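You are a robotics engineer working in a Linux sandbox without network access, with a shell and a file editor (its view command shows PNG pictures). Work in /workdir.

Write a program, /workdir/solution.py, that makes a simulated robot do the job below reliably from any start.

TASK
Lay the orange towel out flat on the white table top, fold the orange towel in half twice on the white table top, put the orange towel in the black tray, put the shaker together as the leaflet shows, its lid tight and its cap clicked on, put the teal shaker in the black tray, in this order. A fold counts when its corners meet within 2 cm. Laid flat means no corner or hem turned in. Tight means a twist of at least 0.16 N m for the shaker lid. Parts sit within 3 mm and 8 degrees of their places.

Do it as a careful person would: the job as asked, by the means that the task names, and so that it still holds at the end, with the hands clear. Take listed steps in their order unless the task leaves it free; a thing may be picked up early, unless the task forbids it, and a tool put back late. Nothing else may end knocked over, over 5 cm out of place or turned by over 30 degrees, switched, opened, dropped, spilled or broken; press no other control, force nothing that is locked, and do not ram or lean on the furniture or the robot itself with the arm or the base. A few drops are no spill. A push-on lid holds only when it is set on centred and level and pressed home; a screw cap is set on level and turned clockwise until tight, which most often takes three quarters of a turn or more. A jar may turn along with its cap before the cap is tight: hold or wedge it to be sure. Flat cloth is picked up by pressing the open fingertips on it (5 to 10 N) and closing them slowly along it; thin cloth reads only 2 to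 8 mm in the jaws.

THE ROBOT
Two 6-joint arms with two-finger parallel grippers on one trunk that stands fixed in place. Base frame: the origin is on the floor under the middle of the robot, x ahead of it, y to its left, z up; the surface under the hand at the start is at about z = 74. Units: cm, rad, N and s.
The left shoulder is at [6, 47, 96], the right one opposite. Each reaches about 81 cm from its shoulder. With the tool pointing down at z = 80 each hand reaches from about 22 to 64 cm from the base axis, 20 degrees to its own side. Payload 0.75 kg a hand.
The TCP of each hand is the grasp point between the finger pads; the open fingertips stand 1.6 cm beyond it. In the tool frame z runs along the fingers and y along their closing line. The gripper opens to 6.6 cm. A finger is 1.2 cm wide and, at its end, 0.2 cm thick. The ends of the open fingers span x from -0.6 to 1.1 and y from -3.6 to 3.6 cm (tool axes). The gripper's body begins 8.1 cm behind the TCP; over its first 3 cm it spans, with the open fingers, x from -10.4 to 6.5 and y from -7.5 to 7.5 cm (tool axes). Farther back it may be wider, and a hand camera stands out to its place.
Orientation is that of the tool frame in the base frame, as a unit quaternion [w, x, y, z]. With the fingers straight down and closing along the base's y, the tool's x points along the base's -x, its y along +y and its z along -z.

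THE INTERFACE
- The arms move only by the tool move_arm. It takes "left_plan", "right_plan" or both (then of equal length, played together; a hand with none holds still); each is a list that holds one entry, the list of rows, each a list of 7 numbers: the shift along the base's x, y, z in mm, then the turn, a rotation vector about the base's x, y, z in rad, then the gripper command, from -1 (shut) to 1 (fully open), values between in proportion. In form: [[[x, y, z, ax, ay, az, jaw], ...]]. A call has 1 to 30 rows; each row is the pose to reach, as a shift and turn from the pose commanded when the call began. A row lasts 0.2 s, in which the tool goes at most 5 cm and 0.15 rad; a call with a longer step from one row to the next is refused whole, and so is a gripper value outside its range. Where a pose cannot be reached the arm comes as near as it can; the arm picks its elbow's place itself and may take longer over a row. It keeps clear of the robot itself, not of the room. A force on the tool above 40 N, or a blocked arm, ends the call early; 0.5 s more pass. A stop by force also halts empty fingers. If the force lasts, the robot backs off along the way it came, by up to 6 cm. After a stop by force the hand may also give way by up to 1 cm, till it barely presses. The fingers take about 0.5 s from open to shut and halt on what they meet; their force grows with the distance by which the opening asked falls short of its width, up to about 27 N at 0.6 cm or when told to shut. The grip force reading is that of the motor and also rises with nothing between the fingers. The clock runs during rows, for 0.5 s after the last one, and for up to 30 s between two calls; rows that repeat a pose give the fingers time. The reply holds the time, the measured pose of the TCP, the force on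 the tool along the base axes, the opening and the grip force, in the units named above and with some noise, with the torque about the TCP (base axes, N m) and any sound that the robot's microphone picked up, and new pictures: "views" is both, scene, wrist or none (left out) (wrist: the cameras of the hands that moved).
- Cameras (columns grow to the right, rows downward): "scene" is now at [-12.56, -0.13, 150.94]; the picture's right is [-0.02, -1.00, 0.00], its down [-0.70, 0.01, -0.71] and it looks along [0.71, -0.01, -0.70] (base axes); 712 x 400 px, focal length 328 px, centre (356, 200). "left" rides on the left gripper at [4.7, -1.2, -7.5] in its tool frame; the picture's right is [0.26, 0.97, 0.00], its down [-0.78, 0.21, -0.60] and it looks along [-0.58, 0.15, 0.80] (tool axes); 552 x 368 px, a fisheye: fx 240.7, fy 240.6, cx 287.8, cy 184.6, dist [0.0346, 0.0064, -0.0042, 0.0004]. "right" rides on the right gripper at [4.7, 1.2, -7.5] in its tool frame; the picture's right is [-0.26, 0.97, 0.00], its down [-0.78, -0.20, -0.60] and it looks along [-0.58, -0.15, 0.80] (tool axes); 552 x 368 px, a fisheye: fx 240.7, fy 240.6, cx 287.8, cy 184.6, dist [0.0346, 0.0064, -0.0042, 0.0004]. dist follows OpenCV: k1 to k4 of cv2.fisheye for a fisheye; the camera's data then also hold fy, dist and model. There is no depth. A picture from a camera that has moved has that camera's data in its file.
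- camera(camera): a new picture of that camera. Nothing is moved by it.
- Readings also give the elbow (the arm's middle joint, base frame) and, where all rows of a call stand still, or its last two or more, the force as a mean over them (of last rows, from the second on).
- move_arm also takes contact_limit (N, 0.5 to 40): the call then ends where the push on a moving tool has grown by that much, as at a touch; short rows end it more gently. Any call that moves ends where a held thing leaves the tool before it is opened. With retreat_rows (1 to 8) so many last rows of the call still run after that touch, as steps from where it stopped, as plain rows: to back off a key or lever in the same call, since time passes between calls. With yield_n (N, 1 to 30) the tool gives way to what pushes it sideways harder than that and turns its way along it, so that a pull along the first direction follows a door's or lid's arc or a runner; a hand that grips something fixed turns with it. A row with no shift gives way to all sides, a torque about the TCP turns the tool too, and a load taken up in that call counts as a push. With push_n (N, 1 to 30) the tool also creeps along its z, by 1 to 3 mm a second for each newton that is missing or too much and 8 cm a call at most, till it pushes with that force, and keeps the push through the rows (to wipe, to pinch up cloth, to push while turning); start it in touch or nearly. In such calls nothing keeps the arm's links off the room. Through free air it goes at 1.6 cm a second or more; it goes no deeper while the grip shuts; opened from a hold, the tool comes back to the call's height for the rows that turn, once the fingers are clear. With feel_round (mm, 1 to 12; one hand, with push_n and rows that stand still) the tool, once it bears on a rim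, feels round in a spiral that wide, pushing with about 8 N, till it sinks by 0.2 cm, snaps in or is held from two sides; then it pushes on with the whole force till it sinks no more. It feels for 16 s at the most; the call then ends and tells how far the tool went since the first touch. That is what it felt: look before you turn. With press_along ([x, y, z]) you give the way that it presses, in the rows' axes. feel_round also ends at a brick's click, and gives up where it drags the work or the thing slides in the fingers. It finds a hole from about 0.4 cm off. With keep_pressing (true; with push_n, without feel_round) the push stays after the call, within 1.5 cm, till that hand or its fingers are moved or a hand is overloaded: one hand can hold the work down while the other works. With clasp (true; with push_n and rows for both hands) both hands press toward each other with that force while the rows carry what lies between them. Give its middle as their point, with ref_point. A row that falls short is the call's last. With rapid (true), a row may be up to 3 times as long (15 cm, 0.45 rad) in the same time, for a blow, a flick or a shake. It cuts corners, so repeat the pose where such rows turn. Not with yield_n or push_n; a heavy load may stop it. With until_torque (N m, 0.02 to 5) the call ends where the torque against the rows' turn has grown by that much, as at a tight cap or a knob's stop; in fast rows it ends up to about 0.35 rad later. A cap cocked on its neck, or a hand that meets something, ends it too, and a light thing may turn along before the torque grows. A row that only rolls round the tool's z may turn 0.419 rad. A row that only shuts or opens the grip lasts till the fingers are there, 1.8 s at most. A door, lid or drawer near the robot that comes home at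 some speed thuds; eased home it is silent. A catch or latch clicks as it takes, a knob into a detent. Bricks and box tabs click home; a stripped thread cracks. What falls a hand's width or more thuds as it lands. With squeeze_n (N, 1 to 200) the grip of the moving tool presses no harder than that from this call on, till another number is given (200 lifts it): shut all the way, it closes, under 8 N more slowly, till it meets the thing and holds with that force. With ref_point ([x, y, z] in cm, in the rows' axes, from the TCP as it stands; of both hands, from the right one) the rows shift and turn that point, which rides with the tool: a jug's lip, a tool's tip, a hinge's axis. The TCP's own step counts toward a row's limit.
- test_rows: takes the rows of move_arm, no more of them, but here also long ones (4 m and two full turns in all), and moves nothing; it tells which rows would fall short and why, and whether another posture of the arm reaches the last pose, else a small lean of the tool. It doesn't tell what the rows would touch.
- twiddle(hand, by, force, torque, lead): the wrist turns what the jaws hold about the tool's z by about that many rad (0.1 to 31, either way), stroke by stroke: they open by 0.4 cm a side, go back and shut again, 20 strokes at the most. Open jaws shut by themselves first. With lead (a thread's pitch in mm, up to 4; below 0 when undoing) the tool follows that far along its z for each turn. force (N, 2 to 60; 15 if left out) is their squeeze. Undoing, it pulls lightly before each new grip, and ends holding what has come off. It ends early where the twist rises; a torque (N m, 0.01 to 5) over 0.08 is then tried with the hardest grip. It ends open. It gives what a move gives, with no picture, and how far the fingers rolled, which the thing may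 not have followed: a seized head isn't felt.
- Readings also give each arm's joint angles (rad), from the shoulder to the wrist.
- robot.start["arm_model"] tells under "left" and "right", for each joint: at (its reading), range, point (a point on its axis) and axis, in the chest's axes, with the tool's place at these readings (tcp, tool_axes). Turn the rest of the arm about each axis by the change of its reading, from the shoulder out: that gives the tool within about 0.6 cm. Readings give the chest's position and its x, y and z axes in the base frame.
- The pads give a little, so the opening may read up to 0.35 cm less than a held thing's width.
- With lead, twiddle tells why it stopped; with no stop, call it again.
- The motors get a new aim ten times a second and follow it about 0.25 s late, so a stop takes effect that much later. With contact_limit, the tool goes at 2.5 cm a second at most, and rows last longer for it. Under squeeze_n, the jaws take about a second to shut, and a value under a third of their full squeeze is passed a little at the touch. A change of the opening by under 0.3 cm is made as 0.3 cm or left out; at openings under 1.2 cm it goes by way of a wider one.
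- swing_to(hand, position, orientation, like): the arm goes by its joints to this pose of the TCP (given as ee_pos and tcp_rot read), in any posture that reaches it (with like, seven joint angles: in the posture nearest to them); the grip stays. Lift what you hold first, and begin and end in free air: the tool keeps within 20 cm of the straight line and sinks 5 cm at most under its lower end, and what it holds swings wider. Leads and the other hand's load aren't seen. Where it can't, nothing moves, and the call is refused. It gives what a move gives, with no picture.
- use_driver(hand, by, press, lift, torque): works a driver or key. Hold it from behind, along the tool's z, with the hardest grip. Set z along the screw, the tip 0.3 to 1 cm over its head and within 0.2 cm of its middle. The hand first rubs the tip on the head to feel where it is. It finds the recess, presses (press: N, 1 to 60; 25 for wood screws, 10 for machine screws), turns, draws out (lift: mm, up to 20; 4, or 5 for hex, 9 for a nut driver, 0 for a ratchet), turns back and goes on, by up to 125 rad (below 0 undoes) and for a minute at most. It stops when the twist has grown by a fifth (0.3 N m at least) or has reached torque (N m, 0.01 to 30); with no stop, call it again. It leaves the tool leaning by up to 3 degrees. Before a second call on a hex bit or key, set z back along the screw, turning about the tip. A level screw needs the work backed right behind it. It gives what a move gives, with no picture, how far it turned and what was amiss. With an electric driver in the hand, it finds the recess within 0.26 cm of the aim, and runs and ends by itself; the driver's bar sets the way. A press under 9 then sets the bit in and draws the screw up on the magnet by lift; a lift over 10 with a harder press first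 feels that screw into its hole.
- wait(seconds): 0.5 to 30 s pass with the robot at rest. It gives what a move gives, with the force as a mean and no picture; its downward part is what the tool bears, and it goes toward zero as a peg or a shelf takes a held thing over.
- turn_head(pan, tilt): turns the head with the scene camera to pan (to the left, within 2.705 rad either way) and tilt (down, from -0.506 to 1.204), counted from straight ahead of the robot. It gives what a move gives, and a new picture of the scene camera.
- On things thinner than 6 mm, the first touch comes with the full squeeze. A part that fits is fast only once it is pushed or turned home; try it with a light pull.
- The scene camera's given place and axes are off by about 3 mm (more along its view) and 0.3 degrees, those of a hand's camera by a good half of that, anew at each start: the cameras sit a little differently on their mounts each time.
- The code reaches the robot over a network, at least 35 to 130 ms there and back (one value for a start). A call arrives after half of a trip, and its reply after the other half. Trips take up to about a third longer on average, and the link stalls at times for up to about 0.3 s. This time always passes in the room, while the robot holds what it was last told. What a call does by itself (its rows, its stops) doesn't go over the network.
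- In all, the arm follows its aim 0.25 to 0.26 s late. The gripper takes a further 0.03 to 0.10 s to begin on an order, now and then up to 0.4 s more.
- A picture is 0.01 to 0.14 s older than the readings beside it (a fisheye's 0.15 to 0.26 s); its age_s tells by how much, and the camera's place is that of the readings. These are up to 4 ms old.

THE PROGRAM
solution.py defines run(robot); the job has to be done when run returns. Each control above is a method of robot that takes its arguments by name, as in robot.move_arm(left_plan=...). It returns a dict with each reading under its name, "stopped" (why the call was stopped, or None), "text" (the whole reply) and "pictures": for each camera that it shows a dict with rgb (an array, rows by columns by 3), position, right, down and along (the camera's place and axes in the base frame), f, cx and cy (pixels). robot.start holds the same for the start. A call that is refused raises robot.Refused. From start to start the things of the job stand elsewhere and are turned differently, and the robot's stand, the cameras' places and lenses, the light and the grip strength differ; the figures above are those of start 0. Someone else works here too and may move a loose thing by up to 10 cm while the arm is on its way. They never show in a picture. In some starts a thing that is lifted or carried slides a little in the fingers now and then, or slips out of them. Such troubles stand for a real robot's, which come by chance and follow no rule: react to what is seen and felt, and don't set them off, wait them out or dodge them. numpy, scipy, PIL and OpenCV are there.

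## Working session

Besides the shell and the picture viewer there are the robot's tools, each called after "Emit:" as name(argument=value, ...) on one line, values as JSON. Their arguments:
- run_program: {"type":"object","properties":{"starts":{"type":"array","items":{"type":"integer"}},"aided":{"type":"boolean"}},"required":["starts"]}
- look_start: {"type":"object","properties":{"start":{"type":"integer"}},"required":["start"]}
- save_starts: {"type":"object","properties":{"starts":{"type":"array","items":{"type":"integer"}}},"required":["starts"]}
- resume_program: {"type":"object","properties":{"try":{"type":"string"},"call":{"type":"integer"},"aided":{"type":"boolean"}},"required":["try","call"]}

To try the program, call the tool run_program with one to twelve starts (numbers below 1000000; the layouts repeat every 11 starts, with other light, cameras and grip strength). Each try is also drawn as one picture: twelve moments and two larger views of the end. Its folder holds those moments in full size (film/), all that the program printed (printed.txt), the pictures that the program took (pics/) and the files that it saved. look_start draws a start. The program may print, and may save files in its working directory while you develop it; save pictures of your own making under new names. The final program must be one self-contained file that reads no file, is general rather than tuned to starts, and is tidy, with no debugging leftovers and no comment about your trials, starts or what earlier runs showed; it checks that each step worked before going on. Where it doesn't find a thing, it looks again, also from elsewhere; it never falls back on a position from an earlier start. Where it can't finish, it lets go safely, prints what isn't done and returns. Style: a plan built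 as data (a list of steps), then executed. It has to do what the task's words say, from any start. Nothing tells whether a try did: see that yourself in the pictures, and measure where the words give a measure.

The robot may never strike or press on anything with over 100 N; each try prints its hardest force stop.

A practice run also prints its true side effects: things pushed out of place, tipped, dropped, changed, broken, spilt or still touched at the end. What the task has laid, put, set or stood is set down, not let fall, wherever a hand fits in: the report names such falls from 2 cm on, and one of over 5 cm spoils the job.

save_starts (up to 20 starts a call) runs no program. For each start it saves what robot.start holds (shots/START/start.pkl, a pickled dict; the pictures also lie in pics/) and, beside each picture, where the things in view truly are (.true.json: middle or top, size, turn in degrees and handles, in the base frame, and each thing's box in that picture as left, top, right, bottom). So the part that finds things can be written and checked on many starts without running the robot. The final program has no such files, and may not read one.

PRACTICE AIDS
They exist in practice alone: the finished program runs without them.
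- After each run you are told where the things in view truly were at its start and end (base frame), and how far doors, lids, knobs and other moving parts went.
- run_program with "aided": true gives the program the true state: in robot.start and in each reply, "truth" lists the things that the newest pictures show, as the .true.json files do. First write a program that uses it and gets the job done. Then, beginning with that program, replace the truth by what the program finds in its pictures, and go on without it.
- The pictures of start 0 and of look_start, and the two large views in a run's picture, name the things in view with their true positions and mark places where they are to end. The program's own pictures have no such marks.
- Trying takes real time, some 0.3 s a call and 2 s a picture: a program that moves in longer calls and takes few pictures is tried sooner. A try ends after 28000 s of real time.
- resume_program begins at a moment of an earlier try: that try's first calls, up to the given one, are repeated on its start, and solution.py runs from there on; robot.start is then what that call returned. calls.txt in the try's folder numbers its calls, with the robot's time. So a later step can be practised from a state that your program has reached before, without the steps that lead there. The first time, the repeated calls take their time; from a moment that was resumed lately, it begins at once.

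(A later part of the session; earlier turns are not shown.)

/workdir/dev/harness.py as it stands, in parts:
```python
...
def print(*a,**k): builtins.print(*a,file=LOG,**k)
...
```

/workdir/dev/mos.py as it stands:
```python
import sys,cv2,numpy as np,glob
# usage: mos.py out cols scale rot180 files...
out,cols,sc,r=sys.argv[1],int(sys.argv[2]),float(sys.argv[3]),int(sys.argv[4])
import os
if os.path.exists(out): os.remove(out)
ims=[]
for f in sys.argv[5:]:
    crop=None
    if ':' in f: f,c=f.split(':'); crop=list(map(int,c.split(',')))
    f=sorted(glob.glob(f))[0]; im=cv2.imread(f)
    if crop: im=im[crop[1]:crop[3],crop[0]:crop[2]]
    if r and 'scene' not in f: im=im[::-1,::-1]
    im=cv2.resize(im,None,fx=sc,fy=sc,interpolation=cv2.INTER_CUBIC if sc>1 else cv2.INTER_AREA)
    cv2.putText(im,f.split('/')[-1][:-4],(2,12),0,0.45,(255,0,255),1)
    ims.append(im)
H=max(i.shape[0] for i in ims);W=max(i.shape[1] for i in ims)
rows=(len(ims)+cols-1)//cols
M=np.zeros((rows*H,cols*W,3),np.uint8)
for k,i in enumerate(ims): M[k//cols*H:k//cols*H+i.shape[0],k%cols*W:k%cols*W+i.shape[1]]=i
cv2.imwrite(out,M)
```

Emit:
run_program(starts=[22,23,24,25,26,27,28,29,30,31,32,33], aided=true)

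```text
start 22: the program ran to its end; ended at 1374 s after 717 calls; force stops 2, the hardest at 41 N; side effects: none; picture: runs/048_start22/film.png
truly, at the start (base frame, cm): orange towel middle [62.5, 12.7, 76.5], its own corners [[65.9, 21.6, 74.3], [59.9, 7.1, 74.3], [56.5, -2.1, 74.3], [67.2, 23.5, 74.3]], 24% lying open; white table top top [59.5, -9.0, 74.0], turned -90.0 degrees; black tray top [52.1, -42.5, 74.4], turned -99.0 degrees; teal shaker middle [49.6, 15.8, 81.5], turned -106.0 degrees; whisk ball middle [41.0, 9.6, 75.8], turned -88.0 degrees; yellow strainer middle [34.0, 34.8, 75.1], turned -79.0 degrees; carry ring middle [44.3, 30.1, 74.4], turned 16.0 degrees; shaker lid middle [54.9, 27.5, 76.3], turned 87.0 degrees; spout cap middle [35.7, 11.7, 74.8], turned 89.0 degrees; orange seal cup middle [41.5, 57.3, 74.6], turned -90.0 degrees; orange seal cup middle [41.5, 51.8, 74.6], turned -90.0 degrees; screw bonnet middle [52.5, 57.8, 74.8], turned 90.0 degrees; coil spring middle [46.5, 51.7, 74.7], turned -90.0 degrees; tap body middle [51.8, 90.8, 77.2], turned -90.0 degrees; valve stem middle [43.0, 96.7, 78.1], turned -90.0 degrees; screw bonnet middle [52.5, 50.8, 74.8], turned 90.0 degrees
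truly, at the end (base frame, cm): orange towel middle [44.0, -2.7, 76.2], its own corners [[41.4, 0.5, 76.6], [48.4, -4.2, 74.3], [42.2, -7.3, 74.3], [45.6, 0.8, 78.4]], 20% lying open; white table top top [59.5, -9.0, 74.0], turned -90.0 degrees; black tray top [54.1, -41.7, 74.4], turned -100.0 degrees; teal shaker middle [59.8, 34.2, 81.5], turned -99.0 degrees; whisk ball middle [29.6, 27.7, 75.8], turned -95.0 degrees; yellow strainer middle [34.0, 34.8, 75.1], turned -79.0 degrees; carry ring middle [44.3, 30.1, 74.4], turned 16.0 degrees; shaker lid middle [54.9, 27.5, 76.3], turned 87.0 degrees; spout cap middle [51.9, 36.0, 74.8], turned 35.0 degrees; orange seal cup middle [41.5, 57.3, 74.6], turned -90.0 degrees; orange seal cup middle [41.5, 51.8, 74.6], turned -90.0 degrees; folded blue t-shirt middle [44.5, -72.7, 79.2], turned -90.0 degrees; blue tap lever middle [42.7, 44.7, 74.8], turned -90.0 degrees; folded blue t-shirt middle [44.5, -73.2, 77.1], turned -89.0 degrees; folded blue t-shirt middle [44.5, -72.7, 75.0], turned -91.0 degrees; screw bonnet middle [52.5, 57.8, 74.8], turned 90.0 degrees

start 23: the program ran to its end; ended at 1371 s after 687 calls; force stops 9, the hardest at 44 N; side effects: none; picture: runs/048_start23/film.png
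truly, at the start (base frame, cm): orange towel middle [62.4, 12.2, 76.4], its own corners [[65.6, 22.9, 74.3], [59.7, 7.6, 74.3], [52.9, -2.4, 74.3], [67.5, 23.6, 78.5]], 29% lying open; white table top top [59.5, -9.0, 74.0], turned -90.0 degrees; black tray top [50.9, -41.2, 74.4], turned -83.0 degrees; teal shaker middle [37.6, 13.9, 81.5], turned -70.0 degrees; whisk ball middle [44.9, 15.8, 75.8], turned -97.0 degrees; yellow strainer middle [29.0, 27.5, 75.1], turned -95.0 degrees; carry ring middle [44.7, 30.0, 74.4], turned 34.0 degrees; shaker lid middle [55.2, 30.7, 76.3], turned 71.0 degrees; spout cap middle [53.3, 20.9, 74.8], turned 96.0 degrees
truly, at the end (base frame, cm): orange towel middle [45.5, -3.3, 76.2], its own corners [[47.7, 3.8, 76.6], [39.5, -11.9, 74.3], [44.7, -7.6, 74.3], [34.3, -3.6, 75.6]], 22% lying open; white table top top [59.5, -9.0, 74.0], turned -90.0 degrees; black tray top [51.0, -41.2, 74.4], turned -83.0 degrees; teal shaker middle [35.4, 33.7, 81.5], turned -63.0 degrees; whisk ball middle [50.2, 35.4, 75.8], turned -54.0 degrees; yellow strainer middle [29.0, 27.5, 75.1], turned -95.0 degrees; carry ring middle [44.7, 30.0, 74.4], turned 34.0 degrees; shaker lid middle [55.2, 30.7, 76.3], turned 71.0 degrees; spout cap middle [30.7, 35.7, 74.8], turned 86.0 degrees; orange seal cup middle [41.5, 57.3, 74.6], turned -90.0 degrees; orange seal cup middle [41.5, 51.8, 74.6], turned -90.0 degrees; blue tap lever middle [42.7, 44.7, 74.8], turned -90.0 degrees; folded blue t-shirt middle [44.5, -72.7, 79.2], turned -90.0 degrees; folded blue t-shirt middle [44.5, -73.2, 77.1], turned -89.0 degrees; folded blue t-shirt middle [44.5, -72.7, 75.0], turned -91.0 degrees; screw bonnet middle [52.5, 57.8, 74.8], turned 90.0 degrees

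start 24: the program ran to its end; ended at 1340 s after 661 calls; force stops 1, the hardest at 40 N; side effects: none; picture: runs/048_start24/film.png
truly, at the start (base frame, cm): orange towel middle [62.3, 12.7, 76.6], its own corners [[65.9, 21.6, 74.3], [59.9, 7.1, 74.3], [56.5, -2.1, 74.3], [67.8, 22.6, 75.3]], 23% lying open; white table top top [59.5, -9.0, 74.0], turned -90.0 degrees; black tray top [56.2, -45.7, 74.4], turned -88.0 degrees; teal shaker middle [47.0, 10.4, 81.5], turned -54.0 degrees; whisk ball middle [38.8, 8.2, 75.8], turned -98.0 degrees; yellow strainer middle [35.0, 29.1, 75.1], turned -82.0 degrees; carry ring middle [47.4, 30.8, 74.4], turned 14.0 degrees; shaker lid middle [60.6, 28.3, 76.3], turned 106.0 degrees; spout cap middle [44.4, 18.6, 74.8], turned 104.0 degrees; blue tap lever middle [42.7, 44.7, 74.8], turned -90.0 degrees
truly, at the end (base frame, cm): orange towel middle [41.0, -2.2, 74.9], its own corners [[34.0, 1.9, 75.4], [58.1, -21.2, 74.3], [28.9, -23.7, 74.9], [31.6, 18.7, 75.2]], 68% lying open; white table top top [59.5, -9.0, 74.0], turned -90.0 degrees; black tray top [56.2, -45.7, 74.4], turned -88.0 degrees; teal shaker middle [55.9, 34.7, 81.5], turned -56.0 degrees; whisk ball middle [30.4, 35.6, 75.8], turned -104.0 degrees; yellow strainer middle [35.0, 29.1, 75.1], turned -82.0 degrees; carry ring middle [47.4, 30.8, 74.4], turned 14.0 degrees; shaker lid middle [60.6, 28.3, 76.3], turned 106.0 degrees; spout cap middle [27.3, 26.7, 74.8], turned 128.0 degrees; orange seal cup middle [41.5, 57.3, 74.6], turned -90.0 degrees; orange seal cup middle [41.5, 51.8, 74.6], turned -90.0 degrees; folded blue t-shirt middle [44.5, -72.7, 79.2], turned -90.0 degrees; blue tap lever middle [42.7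, 44.7, 74.8], turned -90.0 degrees; coil spring middle [46.5, 51.7, 74.7], turned -90.0 degrees; folded blue t-shirt middle [44.5, -73.2, 77.1], turned -89.0 degrees; folded blue t-shirt middle [44.5, -72.7, 75.0], turned -91.0 degrees

start 25: the program ran to its end; ended at 1322 s after 689 calls; force stops 1, the hardest at 40 N; side effects: none; picture: runs/048_start25/film.png
truly, at the start (base frame, cm): orange towel middle [62.2, 12.5, 76.7], its own corners [[65.8, 21.8, 74.3], [59.8, 7.1, 74.3], [56.1, -2.1, 74.3], [67.3, 22.3, 74.4]], 22% lying open; white table top top [59.5, -9.0, 74.0], turned -90.0 degrees; black tray top [50.7, -39.1, 74.4], turned -77.0 degrees; teal shaker middle [51.6, 17.8, 81.5], turned -91.0 degrees; whisk ball middle [35.8, 14.2, 75.8], turned -89.0 degrees; yellow strainer middle [30.7, 30.5, 75.1], turned -76.0 degrees; carry ring middle [43.5, 31.6, 74.4], turned 0.0 degrees; shaker lid middle [60.8, 25.7, 76.3], turned 56.0 degrees; spout cap middle [48.4, 24.9, 74.8], turned 82.0 degrees; orange seal cup middle [41.5, 57.3, 74.6], turned -90.0 degrees; coil spring middle [46.5, 57.2, 74.7], turned -90.0 degrees; orange seal cup middle [41.5, 51.8, 74.6], turned -90.0 degrees; screw bonnet middle [52.5, 57.8, 74.8], turned 90.0 degrees; coil spring middle [46.5, 51.7, 74.7], turned -90.0 degrees; tap body middle [51.8, 90.8, 77.2], turned -90.0 degrees; screw bonnet middle [52.5, 50.8, 74.8], turned 90.0 degrees
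truly, at the end (base frame, cm): orange towel middle [43.9, 1.9, 74.3], its own corners [[28.8, 23.6, 76.1], [29.1, -19.5, 74.3], [58.3, -20.5, 74.3], [56.9, 24.3, 74.3]], 97% lying open; white table top top [59.5, -9.0, 74.0], turned -90.0 degrees; black tray top [50.7, -39.1, 74.4], turned -77.0 degrees; teal shaker middle [60.6, 33.3, 81.5], turned -163.0 degrees; whisk ball middle [34.3, 35.7, 75.8], turned -33.0 degrees; yellow strainer middle [30.7, 30.5, 75.1], turned -76.0 degrees; carry ring middle [43.5, 31.6, 74.4], turned 0.0 degrees; shaker lid middle [53.3, 34.8, 76.3], turned 64.0 degrees; spout cap middle [27.7, 35.8, 74.8], turned 68.0 degrees; orange seal cup middle [41.5, 57.3, 74.6], turned -90.0 degrees; orange seal cup middle [41.5, 51.8, 74.6], turned -90.0 degrees; blue tap lever middle [42.7, 44.7, 74.8], turned -90.0 degrees; folded blue t-shirt middle [44.5, -72.7, 79.2], turned -90.0 degrees; folded blue t-shirt middle [44.5, -73.2, 77.1], turned -89.0 degrees; folded blue t-shirt middle [44.5, -72.7, 75.0], turned -91.0 degrees; screw bonnet middle [52.5, 57.8, 74.8], turned 90.0 degrees

start 26: the program ran to its end; ended at 1412 s after 693 calls; force stops 1, the hardest at 40 N; side effects: none; picture: runs/048_start26/film.png
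truly, at the start (base frame, cm): orange towel middle [62.3, 12.7, 76.5], its own corners [[65.9, 21.6, 74.3], [59.9, 7.1, 74.3], [56.4, -2.1, 74.3], [67.5, 23.1, 74.3]], 23% lying open; white table top top [59.5, -9.0, 74.0], turned -90.0 degrees; black tray top [50.0, -40.0, 74.4], turned -104.0 degrees; teal shaker middle [51.1, 17.7, 81.5], turned -92.0 degrees; whisk ball middle [33.6, 19.8, 75.8], turned -63.0 degrees; yellow strainer middle [31.3, 27.2, 75.1], turned -84.0 degrees; carry ring middle [44.0, 32.9, 74.4], turned 14.0 degrees; shaker lid middle [56.1, 28.0, 76.3], turned 105.0 degrees; spout cap middle [41.4, 14.7, 74.8], turned 89.0 degrees; orange seal cup middle [41.5, 57.3, 74.6], turned -90.0 degrees; orange seal cup middle [41.5, 51.8, 74.6], turned -90.0 degrees; screw bonnet middle [52.5, 57.8, 74.8], turned 90.0 degrees; coil spring middle [46.5, 51.7, 74.7], turned -90.0 degrees; tap body middle [51.8, 90.8, 77.2], turned -90.0 degrees; valve stem middle [43.0, 96.7, 78.1], turned -90.0 degrees; screw bonnet middle [52.5, 50.8, 74.8], turned 90.0 degrees
truly, at the end (base frame, cm): orange towel middle [45.8, 3.8, 74.5], its own corners [[31.9, 17.0, 74.3], [30.8, -17.6, 74.5], [60.1, -17.9, 74.3], [56.2, 21.6, 74.3]], 89% lying open; white table top top [59.5, -9.0, 74.0], turned -90.0 degrees; black tray top [50.0, -40.0, 74.4], turned -104.0 degrees; teal shaker middle [60.9, 33.8, 81.5], turned -43.0 degrees; whisk ball middle [33.8, 28.8, 75.8], turned -36.0 degrees; yellow strainer middle [54.2, 35.3, 75.1], turned -96.0 degrees; carry ring middle [44.0, 32.9, 74.4], turned 14.0 degrees; shaker lid middle [29.7, 34.5, 76.3], turned 98.0 degrees; spout cap middle [27.4, 28.5, 74.8], turned 15.0 degrees; orange seal cup middle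 [41.5, 57.3, 74.6], turned -90.0 degrees; orange seal cup middle [41.5, 51.8, 74.6], turned -90.0 degrees; blue tap lever middle [42.7, 44.7, 74.8], turned -90.0 degrees; folded blue t-shirt middle [44.5, -72.7, 79.2], turned -90.0 degrees; folded blue t-shirt middle [44.5, -73.2, 77.1], turned -89.0 degrees; folded blue t-shirt middle [44.5, -72.7, 75.0], turned -91.0 degrees; screw bonnet middle [52.5, 57.8, 74.8], turned 90.0 degrees

start 27: the program ran to its end; ended at 1335 s after 681 calls; force stops 3, the hardest at 43 N; side effects: none; picture: runs/048_start27/film.png
truly, at the start (base frame, cm): orange towel middle [62.4, 12.7, 76.5], its own corners [[65.9, 21.6, 74.3], [59.9, 7.1, 74.3], [56.5, -2.1, 74.3], [67.2, 23.3, 74.3]], 24% lying open; white table top top [59.5, -9.0, 74.0], turned -90.0 degrees; black tray top [53.4, -43.9, 74.4], turned -83.0 degrees; teal shaker middle [46.9, 9.5, 81.5], turned -69.0 degrees; whisk ball middle [31.6, 16.2, 75.8], turned -83.0 degrees; yellow strainer middle [30.2, 26.7, 75.1], turned -68.0 degrees; carry ring middle [50.7, 18.9, 74.4], turned -14.0 degrees; shaker lid middle [55.1, 28.3, 76.3], turned 77.0 degrees; spout cap middle [41.3, 24.6, 74.8], turned 93.0 degrees; black tray middle [53.4, -43.9, 75.4], turned -83.0 degrees; blue tap lever middle [42.7, 44.7, 74.8], turned -90.0 degrees; white tap lever middle [51.7, 44.7, 74.8], turned -90.0 degrees
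truly, at the end (base frame, cm): orange towel middle [35.2, -5.4, 74.5], its own corners [[54.7, 13.5, 74.3], [22.8, -11.8, 75.7], [21.3, -25.9, 72.3], [25.2, 14.8, 75.1]], 71% lying open; white table top top [59.5, -9.0, 74.0], turned -90.0 degrees; black tray top [53.4, -43.9, 74.4], turned -83.0 degrees; teal shaker middle [59.8, 34.5, 81.5], turned -70.0 degrees; whisk ball middle [31.0, 35.2, 75.8], turned -88.0 degrees; yellow strainer middle [30.2, 26.7, 75.1], turned -68.0 degrees; carry ring middle [47.4, 31.8, 74.4], turned -8.0 degrees; shaker lid middle [55.1, 28.3, 76.3], turned 77.0 degrees; spout cap middle [41.3, 24.6, 74.8], turned 93.0 degrees; orange seal cup middle [41.5, 57.3, 74.6], turned -90.0 degrees; orange seal cup middle [41.5, 51.8, 74.6], turned -90.0 degrees; blue tap lever middle [42.7, 44.7, 74.8], turned -90.0 degrees; folded blue t-shirt middle [44.5, -72.7, 79.2], turned -90.0 degrees; folded blue t-shirt middle [44.5, -73.2, 77.1], turned -89.0 degrees; folded blue t-shirt middle [44.5, -72.7, 75.0], turned -91.0 degrees; screw bonnet middle [52.5, 57.8, 74.8], turned 90.0 degrees

start 28: the program ran to its end; ended at 1345 s after 657 calls; force stops 0; side effects: none; picture: runs/048_start28/film.png
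truly, at the start (base frame, cm): orange towel middle [62.5, 12.7, 76.5], its own corners [[65.9, 21.6, 74.3], [59.9, 7.1, 74.3], [56.5, -2.1, 74.3], [67.2, 23.5, 74.3]], 24% lying open; white table top top [59.5, -9.0, 74.0], turned -90.0 degrees; black tray top [59.6, -39.9, 74.4], turned -86.0 degrees; teal shaker middle [50.9, 14.9, 81.5], turned -68.0 degrees; whisk ball middle [34.8, 9.5, 75.8], turned -126.0 degrees; yellow strainer middle [40.7, 34.2, 75.1], turned -69.0 degrees; carry ring middle [51.5, 25.1, 74.4], turned -1.0 degrees; shaker lid middle [63.5, 32.0, 76.3], turned 53.0 degrees; spout cap middle [42.3, 23.1, 74.8], turned 67.0 degrees; blue tap lever middle [42.7, 44.7, 74.8], turned -90.0 degrees
truly, at the end (base frame, cm): orange towel middle [33.2, -2.7, 74.5], its own corners [[24.7, 20.3, 74.3], [21.4, -23.3, 72.6], [30.7, -25.2, 74.3], [31.3, 19.6, 74.3]], 63% lying open; white table top top [59.5, -9.0, 74.0], turned -90.0 degrees; black tray top [59.6, -39.9, 74.4], turned -86.0 degrees; teal shaker middle [55.5, 34.4, 81.5], turned -61.0 degrees; whisk ball middle [31.1, 35.3, 75.8], turned -129.0 degrees; yellow strainer middle [40.7, 34.2, 75.1], turned -69.0 degrees; carry ring middle [49.8, 28.4, 74.4], turned -2.0 degrees; shaker lid middle [63.5, 32.0, 76.3], turned 53.0 degrees; spout cap middle [31.1, 27.6, 74.8], turned 75.0 degrees; orange seal cup middle [41.5, 57.3, 74.6], turned -90.0 degrees; orange seal cup middle [41.5, 51.8, 74.6], turned -90.0 degrees; blue tap lever middle [42.7, 44.7, 74.8], turned -90.0 degrees; folded blue t-shirt middle [44.5, -72.7, 79.2], turned -90.0 degrees; folded blue t-shirt middle [44.5, -73.2, 77.1], turned -89.0 degrees; folded blue t-shirt middle [44.5, -72.7, 75.0], turned -91.0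 degrees; screw bonnet middle [52.5, 57.8, 74.8], turned 90.0 degrees

start 29: the program ran to its end; ended at 1380 s after 723 calls; force stops 1, the hardest at 50 N; side effects: none; picture: runs/048_start29/film.png
truly, at the start (base frame, cm): orange towel middle [62.5, 12.7, 76.5], its own corners [[65.9, 21.7, 74.3], [59.9, 7.2, 74.3], [56.5, -2.1, 74.3], [67.2, 23.6, 74.3]], 24% lying open; white table top top [59.5, -9.0, 74.0], turned -90.0 degrees; black tray top [46.1, -43.7, 74.4], turned -97.0 degrees; teal shaker middle [37.5, 13.1, 81.5], turned -81.0 degrees; whisk ball middle [29.5, 18.0, 75.8], turned -102.0 degrees; yellow strainer middle [36.9, 27.5, 75.1], turned -66.0 degrees; carry ring middle [50.6, 32.4, 74.4], turned -37.0 degrees; shaker lid middle [65.0, 31.2, 76.3], turned 123.0 degrees; spout cap middle [53.6, 18.8, 74.8], turned 100.0 degrees; black tray middle [46.1, -43.7, 75.4], turned -97.0 degrees; blue tap lever middle [42.7, 44.8, 74.8], turned -90.0 degrees; white tap lever middle [51.7, 44.8, 74.8], turned -90.0 degrees
truly, at the end (base frame, cm): orange towel middle [43.2, -44.8, 76.1], its own corners [[32.4, -41.0, 74.7], [28.6, -47.6, 74.7], [29.6, -48.8, 75.9], [51.8, -33.4, 74.7]], 31% lying open; white table top top [59.5, -9.0, 74.0], turned -90.0 degrees; black tray top [46.1, -43.7, 74.4], turned -97.0 degrees; teal shaker middle [59.0, 34.8, 81.5], turned -77.0 degrees; whisk ball middle [28.3, 28.5, 75.8], turned -106.0 degrees; yellow strainer middle [36.9, 27.5, 75.1], turned -66.0 degrees; carry ring middle [50.6, 32.4, 74.4], turned -37.0 degrees; shaker lid middle [65.0, 31.2, 76.3], turned 123.0 degrees; spout cap middle [31.2, 35.3, 74.8], turned 106.0 degrees; orange seal cup middle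 [41.5, 57.3, 74.6], turned -90.0 degrees; orange seal cup middle [41.5, 51.8, 74.6], turned -90.0 degrees; blue tap lever middle [42.7, 44.8, 74.8], turned -90.0 degrees; folded blue t-shirt middle [44.5, -72.7, 79.2], turned -90.0 degrees; black tray middle [46.1, -43.7, 75.4], turned -97.0 degrees; folded blue t-shirt middle [44.6, -73.2, 77.1], turned -89.0 degrees; screw bonnet middle [52.5, 57.8, 74.8], turned 90.0 degrees

start 30: the program ran to its end; ended at 1296 s after 629 calls; force stops 7, the hardest at 58 N; side effects: none; picture: runs/048_start30/film.png
truly, at the start (base frame, cm): orange towel middle [62.3, 12.7, 76.5], its own corners [[65.9, 21.6, 74.3], [59.9, 7.2, 74.3], [56.4, -2.1, 74.3], [67.7, 22.8, 74.3]], 23% lying open; white table top top [59.5, -9.0, 74.0], turned -90.0 degrees; black tray top [46.0, -38.6, 74.4], turned -83.0 degrees; teal shaker middle [50.2, 12.2, 81.5], turned -94.0 degrees; whisk ball middle [33.1, 12.0, 75.8], turned -61.0 degrees; yellow strainer middle [34.8, 28.4, 75.1], turned -75.0 degrees; carry ring middle [45.8, 30.5, 74.4], turned -28.0 degrees; shaker lid middle [57.3, 29.5, 76.3], turned 76.0 degrees; spout cap middle [46.1, 18.9, 74.8], turned 68.0 degrees; orange seal cup middle [41.5, 57.3, 74.6], turned -90.0 degrees; orange seal cup middle [41.5, 51.8, 74.6], turned -90.0 degrees; screw bonnet middle [52.5, 57.8, 74.8], turned 90.0 degrees; coil spring middle [46.5, 51.8, 74.7], turned -90.0 degrees; tap body middle [51.7, 90.8, 77.2], turned -90.0 degrees; valve stem middle [43.0, 96.8, 78.1], turned -90.0 degrees; screw bonnet middle [52.5, 50.8, 74.8], turned 90.0 degrees
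truly, at the end (base frame, cm): orange towel middle [39.4, -0.2, 74.5], its own corners [[27.9, 22.7, 74.8], [24.1, -20.9, 74.6], [38.0, -2.9, 75.0], [56.7, 19.0, 74.3]], 82% lying open; white table top top [59.5, -9.0, 74.0], turned -90.0 degrees; black tray top [46.1, -38.6, 74.4], turned -83.0 degrees; teal shaker middle [52.9, 34.1, 81.5], turned -104.0 degrees; whisk ball middle [30.4, 35.4, 75.8], turned -63.0 degrees; yellow strainer middle [34.8, 28.4, 75.1], turned -75.0 degrees; carry ring middle [45.8, 30.5, 74.4], turned -28.0 degrees; shaker lid middle [57.3, 29.5, 76.3], turned 76.0 degrees; spout cap middle [27.7, 29.7, 74.8], turned 139.0 degrees; orange seal cup middle [41.5, 57.3, 74.6], turned -90.0 degrees; orange seal cup middle [41.5, 51.8, 74.6], turned -90.0 degrees; folded blue t-shirt middle [44.5, -72.7, 79.2], turned -90.0 degrees; blue tap lever middle [42.7, 44.8, 74.8], turned -90.0 degrees; folded blue t-shirt middle [44.6, -73.2, 77.1], turned -89.0 degrees; folded blue t-shirt middle [44.5, -72.6, 75.0], turned -91.0 degrees; black tray middle [46.1, -38.6, 75.4], turned -83.0 degrees

start 31: the program ran to its end; ended at 1303 s after 683 calls; force stops 4, the hardest at 48 N; side effects: none; picture: runs/048_start31/film.png
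truly, at the start (base frame, cm): orange towel middle [62.2, 12.7, 76.7], its own corners [[65.9, 21.6, 74.3], [59.9, 7.1, 74.3], [56.4, -2.1, 74.3], [68.5, 22.0, 78.6]], 22% lying open; white table top top [59.5, -9.0, 74.0], turned -90.0 degrees; black tray top [47.0, -41.1, 74.4], turned -92.0 degrees; teal shaker middle [50.3, 18.1, 81.5], turned -95.0 degrees; whisk ball middle [38.1, 11.6, 75.8], turned -92.0 degrees; yellow strainer middle [30.5, 17.2, 75.1], turned -126.0 degrees; carry ring middle [45.1, 33.6, 74.4], turned 1.0 degrees; shaker lid middle [59.2, 30.8, 76.3], turned 54.0 degrees; spout cap middle [39.6, 22.5, 74.8], turned 93.0 degrees; black tray middle [47.0, -41.1, 75.4], turned -92.0 degrees
truly, at the end (base frame, cm): orange towel middle [45.5, -0.5, 74.5], its own corners [[61.5, -21.1, 74.9], [41.0, 18.4, 74.9], [31.0, 21.0, 74.3], [34.6, -23.6, 74.3]], 79% lying open; white table top top [59.5, -9.0, 74.0], turned -90.0 degrees; black tray top [47.0, -41.1, 74.4], turned -92.0 degrees; teal shaker middle [53.2, 34.7, 81.5], turned -90.0 degrees; whisk ball middle [28.3, 35.8, 75.8], turned -77.0 degrees; yellow strainer middle [31.1, 28.2, 75.1], turned -128.0 degrees; carry ring middle [45.1, 33.6, 74.4], turned 1.0 degrees; shaker lid middle [59.2, 30.8, 76.3], turned 54.0 degrees; spout cap middle [34.3, 34.2, 74.8], turned -159.0 degrees; orange seal cup middle [41.5, 57.3, 74.6], turned -90.0 degrees; orange seal cup middle [41.5, 51.8, 74.6], turned -90.0 degrees; blue tap lever middle [42.7, 44.7, 74.8], turned -90.0 degrees; folded blue t-shirt middle [44.5, -72.7, 79.2], turned -90.0 degrees; folded blue t-shirt middle [44.5, -73.2, 77.1], turned -89.0 degrees; folded blue t-shirt middle [44.5, -72.7, 75.0], turned -91.0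 degrees; black tray middle [47.0, -41.1, 75.4], turned -92.0 degrees

start 32: the program ran to its end; ended at 1286 s after 688 calls; force stops 3, the hardest at 41 N; side effects: none; picture: runs/048_start32/film.png
truly, at the start (base frame, cm): orange towel middle [62.5, 12.7, 76.5], its own corners [[65.9, 21.7, 74.3], [59.9, 7.2, 74.3], [56.5, -2.1, 74.3], [67.2, 23.6, 74.3]], 24% lying open; white table top top [59.5, -9.0, 74.0], turned -90.0 degrees; black tray top [49.9, -41.2, 74.4], turned -97.0 degrees; teal shaker middle [44.3, 12.9, 81.5], turned -69.0 degrees; whisk ball middle [36.9, 22.1, 75.8], turned -103.0 degrees; yellow strainer middle [44.2, 30.7, 75.1], turned -95.0 degrees; carry ring middle [53.5, 25.0, 74.4], turned -10.0 degrees; shaker lid middle [65.9, 32.3, 76.3], turned 58.0 degrees; spout cap middle [32.7, 11.9, 74.8], turned 92.0 degrees; black tray middle [49.9, -41.2, 75.4], turned -97.0 degrees
truly, at the end (base frame, cm): orange towel middle [39.9, 0.8, 74.5], its own corners [[31.7, 18.7, 75.8], [26.8, -22.3, 74.3], [56.1, -19.5, 74.3], [44.7, 18.5, 74.3]], 87% lying open; white table top top [59.5, -9.0, 74.0], turned -90.0 degrees; black tray top [49.9, -41.2, 74.4], turned -97.0 degrees; teal shaker middle [58.3, 34.6, 81.5], turned -71.0 degrees; whisk ball middle [51.0, 35.9, 75.8], turned -68.0 degrees; yellow strainer middle [45.8, 32.6, 75.1], turned -117.0 degrees; carry ring middle [33.3, 31.9, 74.4], turned -15.0 degrees; shaker lid middle [65.9, 32.3, 76.3], turned 58.0 degrees; spout cap middle [42.7, 30.1, 74.8], turned -52.0 degrees; orange seal cup middle [41.5, 57.3, 74.6], turned -90.0 degrees; orange seal cup middle [41.5, 51.8, 74.6], turned -90.0 degrees; blue tap lever middle [42.7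, 44.8, 74.8], turned -90.0 degrees; folded blue t-shirt middle [44.5, -72.7, 79.2], turned -90.0 degrees; folded blue t-shirt middle [44.6, -73.2, 77.1], turned -89.0 degrees; screw bonnet middle [52.5, 57.8, 74.8], turned 90.0 degrees; screw bonnet middle [52.5, 50.8, 74.8], turned 90.0 degrees

start 33: the program ran to its end; ended at 1231 s after 634 calls; force stops 4, the hardest at 41 N; side effects: none; picture: runs/048_start33/film.png
truly, at the start (base frame, cm): orange towel middle [62.5, 12.7, 76.5], its own corners [[65.9, 21.6, 74.3], [59.9, 7.1, 74.3], [56.5, -2.1, 74.3], [67.2, 23.5, 74.3]], 24% lying open; white table top top [59.5, -9.0, 74.0], turned -90.0 degrees; black tray top [52.1, -42.5, 74.4], turned -99.0 degrees; teal shaker middle [49.6, 15.8, 81.5], turned -106.0 degrees; whisk ball middle [41.0, 9.6, 75.8], turned -88.0 degrees; yellow strainer middle [34.0, 34.8, 75.1], turned -79.0 degrees; carry ring middle [44.3, 30.1, 74.4], turned 16.0 degrees; shaker lid middle [54.9, 27.5, 76.3], turned 87.0 degrees; spout cap middle [35.7, 11.7, 74.8], turned 89.0 degrees; blue tap lever middle [42.7, 44.7, 74.8], turned -90.0 degrees
truly, at the end (base frame, cm): orange towel middle [33.6, -1.0, 74.6], its own corners [[23.0, 21.1, 74.2], [24.2, -22.2, 74.2], [30.7, -23.6, 74.4], [30.3, 20.6, 74.3]], 59% lying open; white table top top [59.5, -9.0, 74.0], turned -90.0 degrees; black tray top [52.1, -42.5, 74.4], turned -99.0 degrees; teal shaker middle [59.7, 34.5, 81.5], turned -99.0 degrees; whisk ball middle [29.4, 27.6, 75.8], turned -95.0 degrees; yellow strainer middle [34.0, 34.8, 75.1], turned -79.0 degrees; carry ring middle [44.3, 30.1, 74.4], turned 17.0 degrees; shaker lid middle [54.9, 27.5, 76.3], turned 87.0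 degrees; spout cap middle [52.2, 36.2, 74.8], turned 35.0 degrees; orange seal cup middle [41.5, 57.3, 74.6], turned -90.0 degrees; orange seal cup middle [41.5, 51.8, 74.6], turned -90.0 degrees; folded blue t-shirt middle [44.5, -72.7, 79.2], turned -90.0 degrees; blue tap lever middle [42.7, 44.7, 74.8], turned -90.0 degrees; coil spring middle [46.5, 51.7, 74.7], turned -90.0 degrees; folded blue t-shirt middle [44.5, -73.2, 77.1], turned -89.0 degrees; folded blue t-shirt middle [44.5, -72.7, 75.0], turned -91.0 degrees
```

```bash
cd /workdir; cat > tmp/seq.py <<'EOF'
import sys,glob,re
for d in sorted(glob.glob('/workdir/runs/%s_start*'%sys.argv[1])):
    out=[]
    for l in open(d+'/log.txt'):
        if l.startswith('CHECK'):
            w=l.split(); n=w[1]
            if n in('calibrate','make_room'): out.append('%s%s@%s'%(n[0],'' if w[2]=='True' else '!',w[4][1:])); continue
            if n=='spread': out.append('S%s%s'%('+' if w[2]=='True' else '-',w[-1][1:] if w[-1]!='1.0' else '1')); continue
            g=re.findall(r'[\d.]+',l.split('gaps')[1]) if 'gaps' in l else ['']
            out.append('%s%s%s'%({'fold_lengthwise':'F1','fold_crosswise':'F2','stow_towel':'F3'}.get(n,n),'+' if w[2]=='True' else '-','/'.join('%.1f'%float(x) for x in (g if len(g)==2 else g[-1:]) if x)))
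        elif l.startswith('VARIANT'): out.append('v'+l.split()[1])
        elif l.startswith('trouble'): out.append('<%s>'%' '.join(w for w in l.split()[1:] if w not in('the','of','towel','a','to','be'))[:34])
        elif 'Traceback' in l: out.append('CRASH')
    print(d[-2:],' '.join(out))
EOF
python3 tmp/seq.py 048
```

```text
22 c@132 m@233 S-.58 S-.91 S+1 v3 <left hand cannot reach [24. 17. 82> S-.97 S+1 v0 F1+0.3/1.6 F2+2.3 <not all layers came hand> <not all layers came hand> F3+23.3 <no opposite corners came hand>
23 c@135 m@231 S-.85 S-.97 S+1 v0 F1+1.1/2.7 F2+2.2 F3-3.5 S+.98 v1 <left hand cannot reach [25. 18. 76> <no opposite corners came hand>
24 c@134 m@247 S-.97 S-.99 S+1 v1 F1-1.6/27.2 <no opposite corners came hand> <corner cannot got at> <slipped from fingers> S-.68
25 c@135 m@277 S-.89 S+1 v2 <left hand cannot reach [24. 19. 77> <hands do not hold long hem> S-.66 S-.92 S+1 v3 F1-8.2/20.0 S-.97
26 c@136 m@301 S-.9 S+.99 v3 F1-2.5/6.1 <hands do not hold long hem> S-.64 S-.91 S-.6 S-.89
27 c@134 m@225 <slipped from fingers> S-.95 S+1 v0 F1-1.5/9.2 S-.66 S-.97 S+1 v1 <left hand cannot reach [24. 19. 78> <corner cannot got at> S-.71
28 c@137 m@237 S-.55 <hands do not hold long hem> S-.78 S-.87 S-.96 S+1 v1 <left hand cannot reach [24. 19. 78>
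29 c@135 m@228 S-.94 S-.98 S+.98 v2 F1-2.7/8.3 S-.92 S+.99 v3 <slipped from fingers> S-.96 S+.99 v0 F1+0.5/1.6 F2-2.2 F3-27.2
30 c@133 m@234 S-.97 S-1 S+1 v3 <slipped from fingers> S+.98 v0 F1+0.2/1.5 F2+1.2 F3-1.3 <slipped from fingers> S-.82
31 c@135 m@280 S-.88 S-.98 S+.99 v0 F1+0.6/1.8 F2+2.5 F3+3.0 S+.98 v1 <left hand cannot reach [24. 18. 78> S+1 v2 F1-10.3/27.0
32 c@134 m@263 S-.96 S+1 v1 <left hand cannot reach [25. 21. 82> S-.96 S+1 v2 F1-12.1/22.3 S+.96 v3 <left hand cannot reach [24. 18. 75> S-.87
33 c@135 m@237 S-.57 S-.97 S+1 v2 F1-4.5/12.3 S-.44 S-.94 S+1 v3 F1-6.7/7.3 <corner cannot got at>
```

```bash
cd /workdir; cat > tmp/f1.py <<'EOF'
import sys,glob,re,numpy as np
run=sys.argv[1]; want=sys.argv[2]
for d in sorted(glob.glob('/workdir/runs/%s_start*'%run)):
    on=False
    for l in open(d+'/log.txt'):
        if l.startswith('VARIANT'):
            on=l.split()[1] in want
            if on: print('\n'+d[-2:],'v'+l.split()[1],end=' '); K={'l':[],'r':[]}
        if not on: continue
        if l.startswith('PINCH'): print('P',[x[-1] for x in eval(l[6:])],end=' ')
        if l.startswith('     K'):
            w=re.findall(r'-?[\d.]+',l); K[l.split()[1]].append('%.1f:%.1f'%(float(w[2]),float(w[3])))
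        if l.startswith(('>> before_let','trouble')) and K:
            print('L',*K['l'],'| R',*K['r'],end=' '); K=None
        if l.startswith(('>> before_let','>> let_go')):
            c=np.array(eval(l[l.index('[['):l.index(']]')+2])); o=[]
            for s in(1,-1):
                g=c[np.argsort(-s*c[:,1])[:2]]; g=g[np.argsort(g[:,2])]; o.append('(%.1f %.1f z%.1f)'%(*(g[1]-g[0])[:2],g[1,2]-74))
            print('\n      ',l.split()[1][:6],l.split()[2],*o,end=' ')
        if l.startswith(('CHECK','trouble')): on=False; print(l.strip()[:22] if l[0]=='t' else '',end='')
EOF
python3 tmp/f1.py 048 0; python3 tmp/f1.py 048 123
```

```text
22 v0 P [0.47, 0.31] L 8.7:2.6 8.7:1.5 10.2:2.0 11.7:-0.2 | R 8.7:2.1 8.7:2.0 10.2:0.7 11.0:0.2 
       before c508 (2.6 -0.5 z2.2) (2.8 2.0 z1.4) 
       let_go c511 (-0.1 0.3 z0.9) (0.1 1.6 z2.4) 
23 v0 P [0.37, 0.28] L 8.7:1.9 8.7:1.7 10.2:-0.3 | R 8.7:3.7 8.7:1.7 10.2:0.2 
       before c342 (4.0 -0.2 z1.9) (2.3 1.7 z2.0) 
       let_go c345 (2.6 -0.8 z2.6) (0.7 0.9 z1.0) 
27 v0 P [0.35, 0.36] L 8.7:3.5 8.7:-0.4 8.7:-0.5 | R 8.7:4.0 8.7:1.3 10.2:0.2 
       before c364 (6.1 0.3 z1.8) (1.7 1.7 z3.0) 
       let_go c367 (9.1 -1.0 z1.5) (0.7 1.3 z1.2) 
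29 v0 P [0.26, 0.4] L 8.7:3.3 8.7:3.1 10.2:1.4 11.7:1.8 13.2:0.0 13.2:0.3 | R 8.7:1.8 8.7:1.1 10.0:0.6 10.7:-0.1 10.7:-0.9 9.8:-0.1 
       before c642 (1.3 0.3 z2.2) (4.7 2.5 z1.3) 
       let_go c645 (0.1 0.5 z1.1) (-0.3 1.6 z2.0) 
30 v0 P [0.34, 0.45] L 8.7:2.3 8.7:1.9 10.2:0.7 11.0:0.0 | R 8.7:2.2 8.7:1.3 10.2:0.0 10.2:0.3 
       before c417 (2.1 0.1 z2.6) (4.3 1.3 z2.0) 
       let_go c420 (0.0 0.2 z1.0) (-0.2 1.5 z1.8) 
31 v0 P [0.34, 0.36] L 8.7:2.0 8.7:-0.8 7.9:-0.3 7.9:-0.3 7.9:-0.3 7.9:-0.5 | R 8.7:3.9 8.7:1.6 8.7:1.5 10.2:2.2 11.7:1.2 13.1:0.2 
       before c342 (7.5 0.6 z2.0) (0.4 0.9 z2.7) 
       let_go c345 (-0.4 -0.4 z1.1) (-0.7 1.6 z0.9) 
22 v3 P [0.23, 0.2] L 8.7:3.5 8.7:3.0 10.2:3.3 11.7:5.1 13.2:7.2 14.7:8.8 16.2:9.1 17.7:6.4 | R 8.7:0.0 8.7:1.9 10.2:-0.8 10.2:1.2 11.6:3.6 13.1:5.5 14.6:6.2 16.1:6.8 trouble: the left hand
23 v1 P [0.37, 0.37] L 8.7:2.9 8.7:3.9 10.2:3.1 11.7:3.7 13.2:2.5 14.7:4.3 16.2:4.5 17.7:4.0 | R 8.7:1.4 8.7:0.5 9.3:1.4 10.8:3.4 12.3:4.5 13.8:5.9 15.3:6.9 16.8:3.9 trouble: the left hand
24 v1 P [0.45, 0.45] L 8.7:3.7 8.7:3.5 8.7:1.2 8.7:2.1 8.7:3.2 10.2:5.3 11.7:4.5 13.2:4.8 | R 8.7:0.0 8.7:-2.0 6.7:-2.1 4.6:-3.9 0.7:0.0 0.7:0.0 0.7:0.0 0.7:0.0 
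       before c327 (-0.8 -0.2 z4.8) (20.4 4.5 z2.1) 
       let_go c330 (-1.6 0.0 z0.8) (-23.3 -14.0 z0.6) 
25 v2 P [0.25, 0.25] L 8.7:0.0 8.7:2.8 10.2:0.5 10.8:3.5 12.3:4.5 13.8:5.3 15.3:5.5 16.8:8.5 | R 8.7:0.0 8.7:-0.3 8.7:3.1 10.2:4.5 11.7:5.1 13.2:5.3 14.7:6.3 16.2:5.5 
       before c315 (-3.6 -0.6 z1.1) (6.6 14.8 z4.5) trouble: the left hand
25 v3 P [0.3, 0.38] L 8.7:1.9 8.7:1.7 10.2:3.7 10.2:3.1 10.2:2.9 10.2:2.9 10.2:3.9 10.2:4.5 | R 8.7:0.0 8.7:0.5 9.3:-2.3 7.0:-1.2 5.8:-2.0 3.8:-1.7 2.1:-4.1 -2.0:0.0 
       before c594 (6.0 1.3 z3.1) (16.0 9.2 z1.4) 
       let_go c597 (7.6 -3.0 z0.9) (19.7 3.5 z0.8) 
26 v3 P [0.25, 0.32] L 8.7:1.4 8.7:0.9 9.8:1.2 11.3:3.9 12.8:5.1 14.3:4.8 15.8:3.3 17.3:1.9 | R 8.7:0.0 8.7:0.7 9.5:-0.4 9.5:0.7 10.4:1.6 11.9:2.9 13.4:4.5 14.9:5.3 
       before c314 (-4.6 -0.9 z2.3) (4.2 2.5 z3.2) 
       let_go c317 (-5.9 -1.5 z0.5) (2.3 0.9 z0.9) 
27 v1 P [0.33, 0.36] L 8.7:2.8 8.7:2.8 10.2:4.1 11.7:5.9 13.2:5.1 14.7:4.2 16.2:5.2 17.7:5.5 | R 8.7:0.5 8.7:0.8 9.7:1.6 11.2:2.8 12.7:3.4 14.2:4.6 15.7:5.3 17.1:3.2 
       before c591 (-5.0 -0.3 z2.8) (-3.9 2.1 z2.4) trouble: the left hand
28 v1 P [0.38, 0.38] L 8.7:3.2 8.7:2.7 10.2:4.1 11.7:5.1 13.2:3.5 14.7:4.6 16.2:4.6 17.7:4.6 | R 8.7:0.5 8.7:1.6 10.2:2.8 11.7:3.2 13.2:4.2 14.7:6.4 16.2:2.8 17.7:2.6 
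       before c653 (-4.8 0.6 z2.4) (-4.7 2.2 z2.3) trouble: the left hand
29 v2 P [0.35, 0.54] L 8.7:0.0 8.7:4.7 10.2:5.1 11.7:5.9 13.2:6.3 14.7:6.9 16.2:7.1 17.7:8.3 | R 8.7:0.0 8.7:2.1 10.2:4.1 11.7:5.1 13.2:5.9 14.7:6.9 16.2:7.3 17.7:8.1 
       before c309 (6.5 0.6 z2.2) (-2.3 9.0 z2.5) 
       let_go c312 (0.8 2.6 z2.0) (-1.4 8.2 z2.3) 
29 v3 P [0.86, 0.39] L 8.7:2.3 8.7:5.8 10.2:7.4 10.2:6.4 10.2:6.9 10.2:6.7 10.2:6.7 11.7:7.2 | R 8.7:0.0 8.7:-0.1 8.7:-1.5 7.2:-0.9 6.3:-3.6 2.6:-4.7 -2.1:0.0 -2.1:0.0 trouble: the towel sli
30 v3 P [0.38, 0.38] L 8.7:2.7 8.7:2.7 8.7:1.5 8.7:-0.5 8.2:-0.1 | R 8.7:0.0 8.7:-1.4 7.3:-2.0 5.3:-3.1 2.2:-7.7 trouble: the towel sli
31 v1 P [0.29, 0.26] L 8.7:3.9 8.7:0.6 9.4:3.1 10.9:4.5 12.4:4.9 13.9:4.3 15.4:-1.1 14.3:2.9 | R 8.7:0.7 8.7:-0.5 8.7:0.8 9.7:1.9 11.2:3.5 12.7:4.8 14.2:5.7 14.2:0.8 
       before c589 (-1.2 -0.3 z2.7) (-0.7 2.0 z3.7) trouble: the left hand
31 v2 P [0.26, 0.24] L 8.7:0.0 8.7:2.7 8.7:1.5 8.7:1.6 8.7:1.6 8.7:2.2 10.2:4.8 11.7:6.0 | R 8.7:0.0 8.7:-1.5 7.2:-1.6 5.6:-1.4 4.2:-3.3 0.9:0.0 0.9:0.0 0.9:0.0 
       before c668 (11.1 0.3 z4.1) (25.9 4.9 z3.0) 
       let_go c671 (10.0 -2.6 z0.9) (26.9 2.5 z0.9) 
32 v1 P [0.53, 0.26] L 8.7:3.3 8.7:3.1 10.2:5.8 11.7:7.0 13.2:7.2 14.7:5.3 16.2:3.6 17.7:5.0 | R 8.7:1.3 8.7:3.0 10.2:4.0 11.7:4.5 13.2:5.7 14.7:5.7 16.2:3.6 17.7:1.4 trouble: the left hand
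32 v2 P [0.49, 0.3] L 8.7:0.0 8.7:1.0 8.7:2.2 8.7:0.8 9.7:1.6 11.2:2.4 12.7:3.4 14.2:4.0 | R 8.7:0.0 8.7:-2.4 6.3:-2.9 3.5:0.0 3.5:0.0 3.5:0.0 3.5:0.0 3.5:-4.1 
       before c459 (-3.3 -8.8 z5.2) (21.6 -7.0 z3.6) 
       let_go c462 (-9.3 -7.8 z0.3) (20.6 -8.5 z1.6) 
32 v3 P [0.33, 0.36] L 8.7:1.8 8.7:2.9 10.2:2.6 11.7:4.4 13.2:6.4 14.7:7.2 16.2:8.8 17.7:5.3 | R 8.7:-0.2 8.7:2.6 10.2:3.2 11.7:5.7 13.2:4.8 14.7:5.4 16.2:6.6 17.7:7.0 trouble: the left hand
33 v2 P [0.17, 0.2] L 8.7:0.0 8.7:4.0 8.7:3.6 10.2:5.0 11.7:5.0 13.2:5.6 14.7:3.8 16.2:4.0 | R 8.7:0.0 8.7:-1.0 7.7:0.1 7.7:3.5 9.2:3.9 10.7:5.1 12.2:5.3 13.7:6.1 
       before c362 (3.3 -1.4 z3.0) (9.0 11.9 z2.7) 
       let_go c365 (0.8 -4.4 z0.9) (7.7 9.6 z1.2) 
33 v3 P [0.36, 0.26] L 8.7:1.9 8.7:2.4 10.2:3.4 11.7:5.0 13.2:6.0 14.7:3.6 16.2:3.6 17.7:3.5 | R 8.7:-0.1 8.7:1.0 9.9:2.4 11.4:4.2 12.9:5.8 14.4:6.0 15.9:7.0 17.4:7.8 
       before c618 (-4.2 -0.3 z3.3) (-1.9 1.9 z3.4) 
       let_go c621 (7.3 -0.5 z0.3) (6.5 -1.4 z0.4) 
```

```bash
cd /workdir; ls runs/048_start27/v | grep -n png | grep -i "c3[4-7][0-9]\|let_go\|close\|pinch" | tr '\n' ' ' | cut -c1-1500; echo; ls runs/048_start*/v/*close*.png | sed 's/runs.048_start//' | tr '\n' ' '
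```

```text
28:014_pinch_up_scene.png 38:019_pinch_up_scene.png 44:022_before_let_go_scene.png 46:023_let_go_scene.png 54:027_pinch_up_scene.png 56:028_before_let_go_scene.png 58:029_let_go_scene.png 64:032_pinch_up_scene.png 74:037_pinch_up_scene.png 86:043_pinch_up_scene.png 92:046_before_let_go_scene.png 94:047_let_go_scene.png 102:051_pinch_up_scene.png 106:053_before_let_go_scene.png 108:054_let_go_scene.png 120:060_pinch_up_scene.png 124:062_before_let_go_scene.png 126:063_let_go_scene.png 132:066_scene_c341.png 134:067_left_c344.png 136:068_right_c345.png 138:069_pinch_up_scene.png 140:070_scene_c353.png 142:071_left_c355.png 144:072_right_c356.png 146:073_left_c358.png 148:074_right_c359.png 150:075_left_c361.png 152:076_right_c362.png 154:077_before_let_go_scene.png 156:078_let_go_scene.png 158:079_scene_c371.png 162:081_close_f1_left.png 164:082_close_f1_right.png 172:086_pinch_up_scene.png 176:088_before_let_go_scene.png 178:089_let_go_scene.png 188:094_pinch_up_scene.png 198:099_pinch_up_scene.png 210:105_pinch_up_scene.png 216:108_before_let_go_scene.png 218:109_let_go_scene.png 226:113_pinch_up_scene.png 230:115_before_let_go_scene.png 232:116_let_go_scene.png 244:122_pinch_up_scene.png 248:124_before_let_go_scene.png 250:125_let_go_scene.png 262:131_pinch_up_scene.png 298:149_before_let_go_scene.png 306:153_pinch_up_scene.png 316:158_pinch_up_scene.png 322:161_before_let_go_scene.png 324:162_let_go_scene.png 332:166_pinch_up_scene.png 336:168_before_let_go_scene.png 338:16

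22/v/133_close_f1_left.png 22/v/134_close_f1_right.png 22/v/147_close_f2_right.png 22/v/169_close_f3_right.png 23/v/079_close_f1_left.png 23/v/080_close_f1_right.png 23/v/092_close_f2_right.png 23/v/102_close_f3_right.png 24/v/078_close_f1_left.png 24/v/079_close_f1_right.png 25/v/154_close_f1_left.png 25/v/155_close_f1_right.png 26/v/074_close_f1_left.png 26/v/075_close_f1_right.png 27/v/081_close_f1_left.png 27/v/082_close_f1_right.png 29/v/076_close_f1_left.png 29/v/077_close_f1_right.png 29/v/182_close_f1_left.png 29/v/183_close_f1_right.png 29/v/198_close_f2_right.png 29/v/208_close_f3_right.png 30/v/106_close_f1_left.png 30/v/107_close_f1_right.png 30/v/118_close_f2_right.png 30/v/128_close_f3_right.png 31/v/079_close_f1_left.png 31/v/080_close_f1_right.png 31/v/092_close_f2_right.png 31/v/102_close_f3_right.png 31/v/192_close_f1_left.png 31/v/193_close_f1_right.png 32/v/125_close_f1_left.png 32/v/126_close_f1_right.png 33/v/088_close_f1_left.png 33/v/089_close_f1_right.png 33/v/166_close_f1_left.png 33/v/167_close_f1_right.png 
```

```bash
cd /workdir; V=runs/048_start27/v; python3 dev/mos.py tmp/m.png 3 0.85 0 $V/071_left*.png $V/075_left*.png $V/081_close*.png $V/072_right*.png $V/076_right*.png $V/082_close*.png; python3 dev/mos.py tmp/m2.png 3 2 0 $V/069*.png:220,160,490,330 $V/077*.png:220,160,490,330 $V/079*.png:220,160,490,330
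```

```text
(no output)
```

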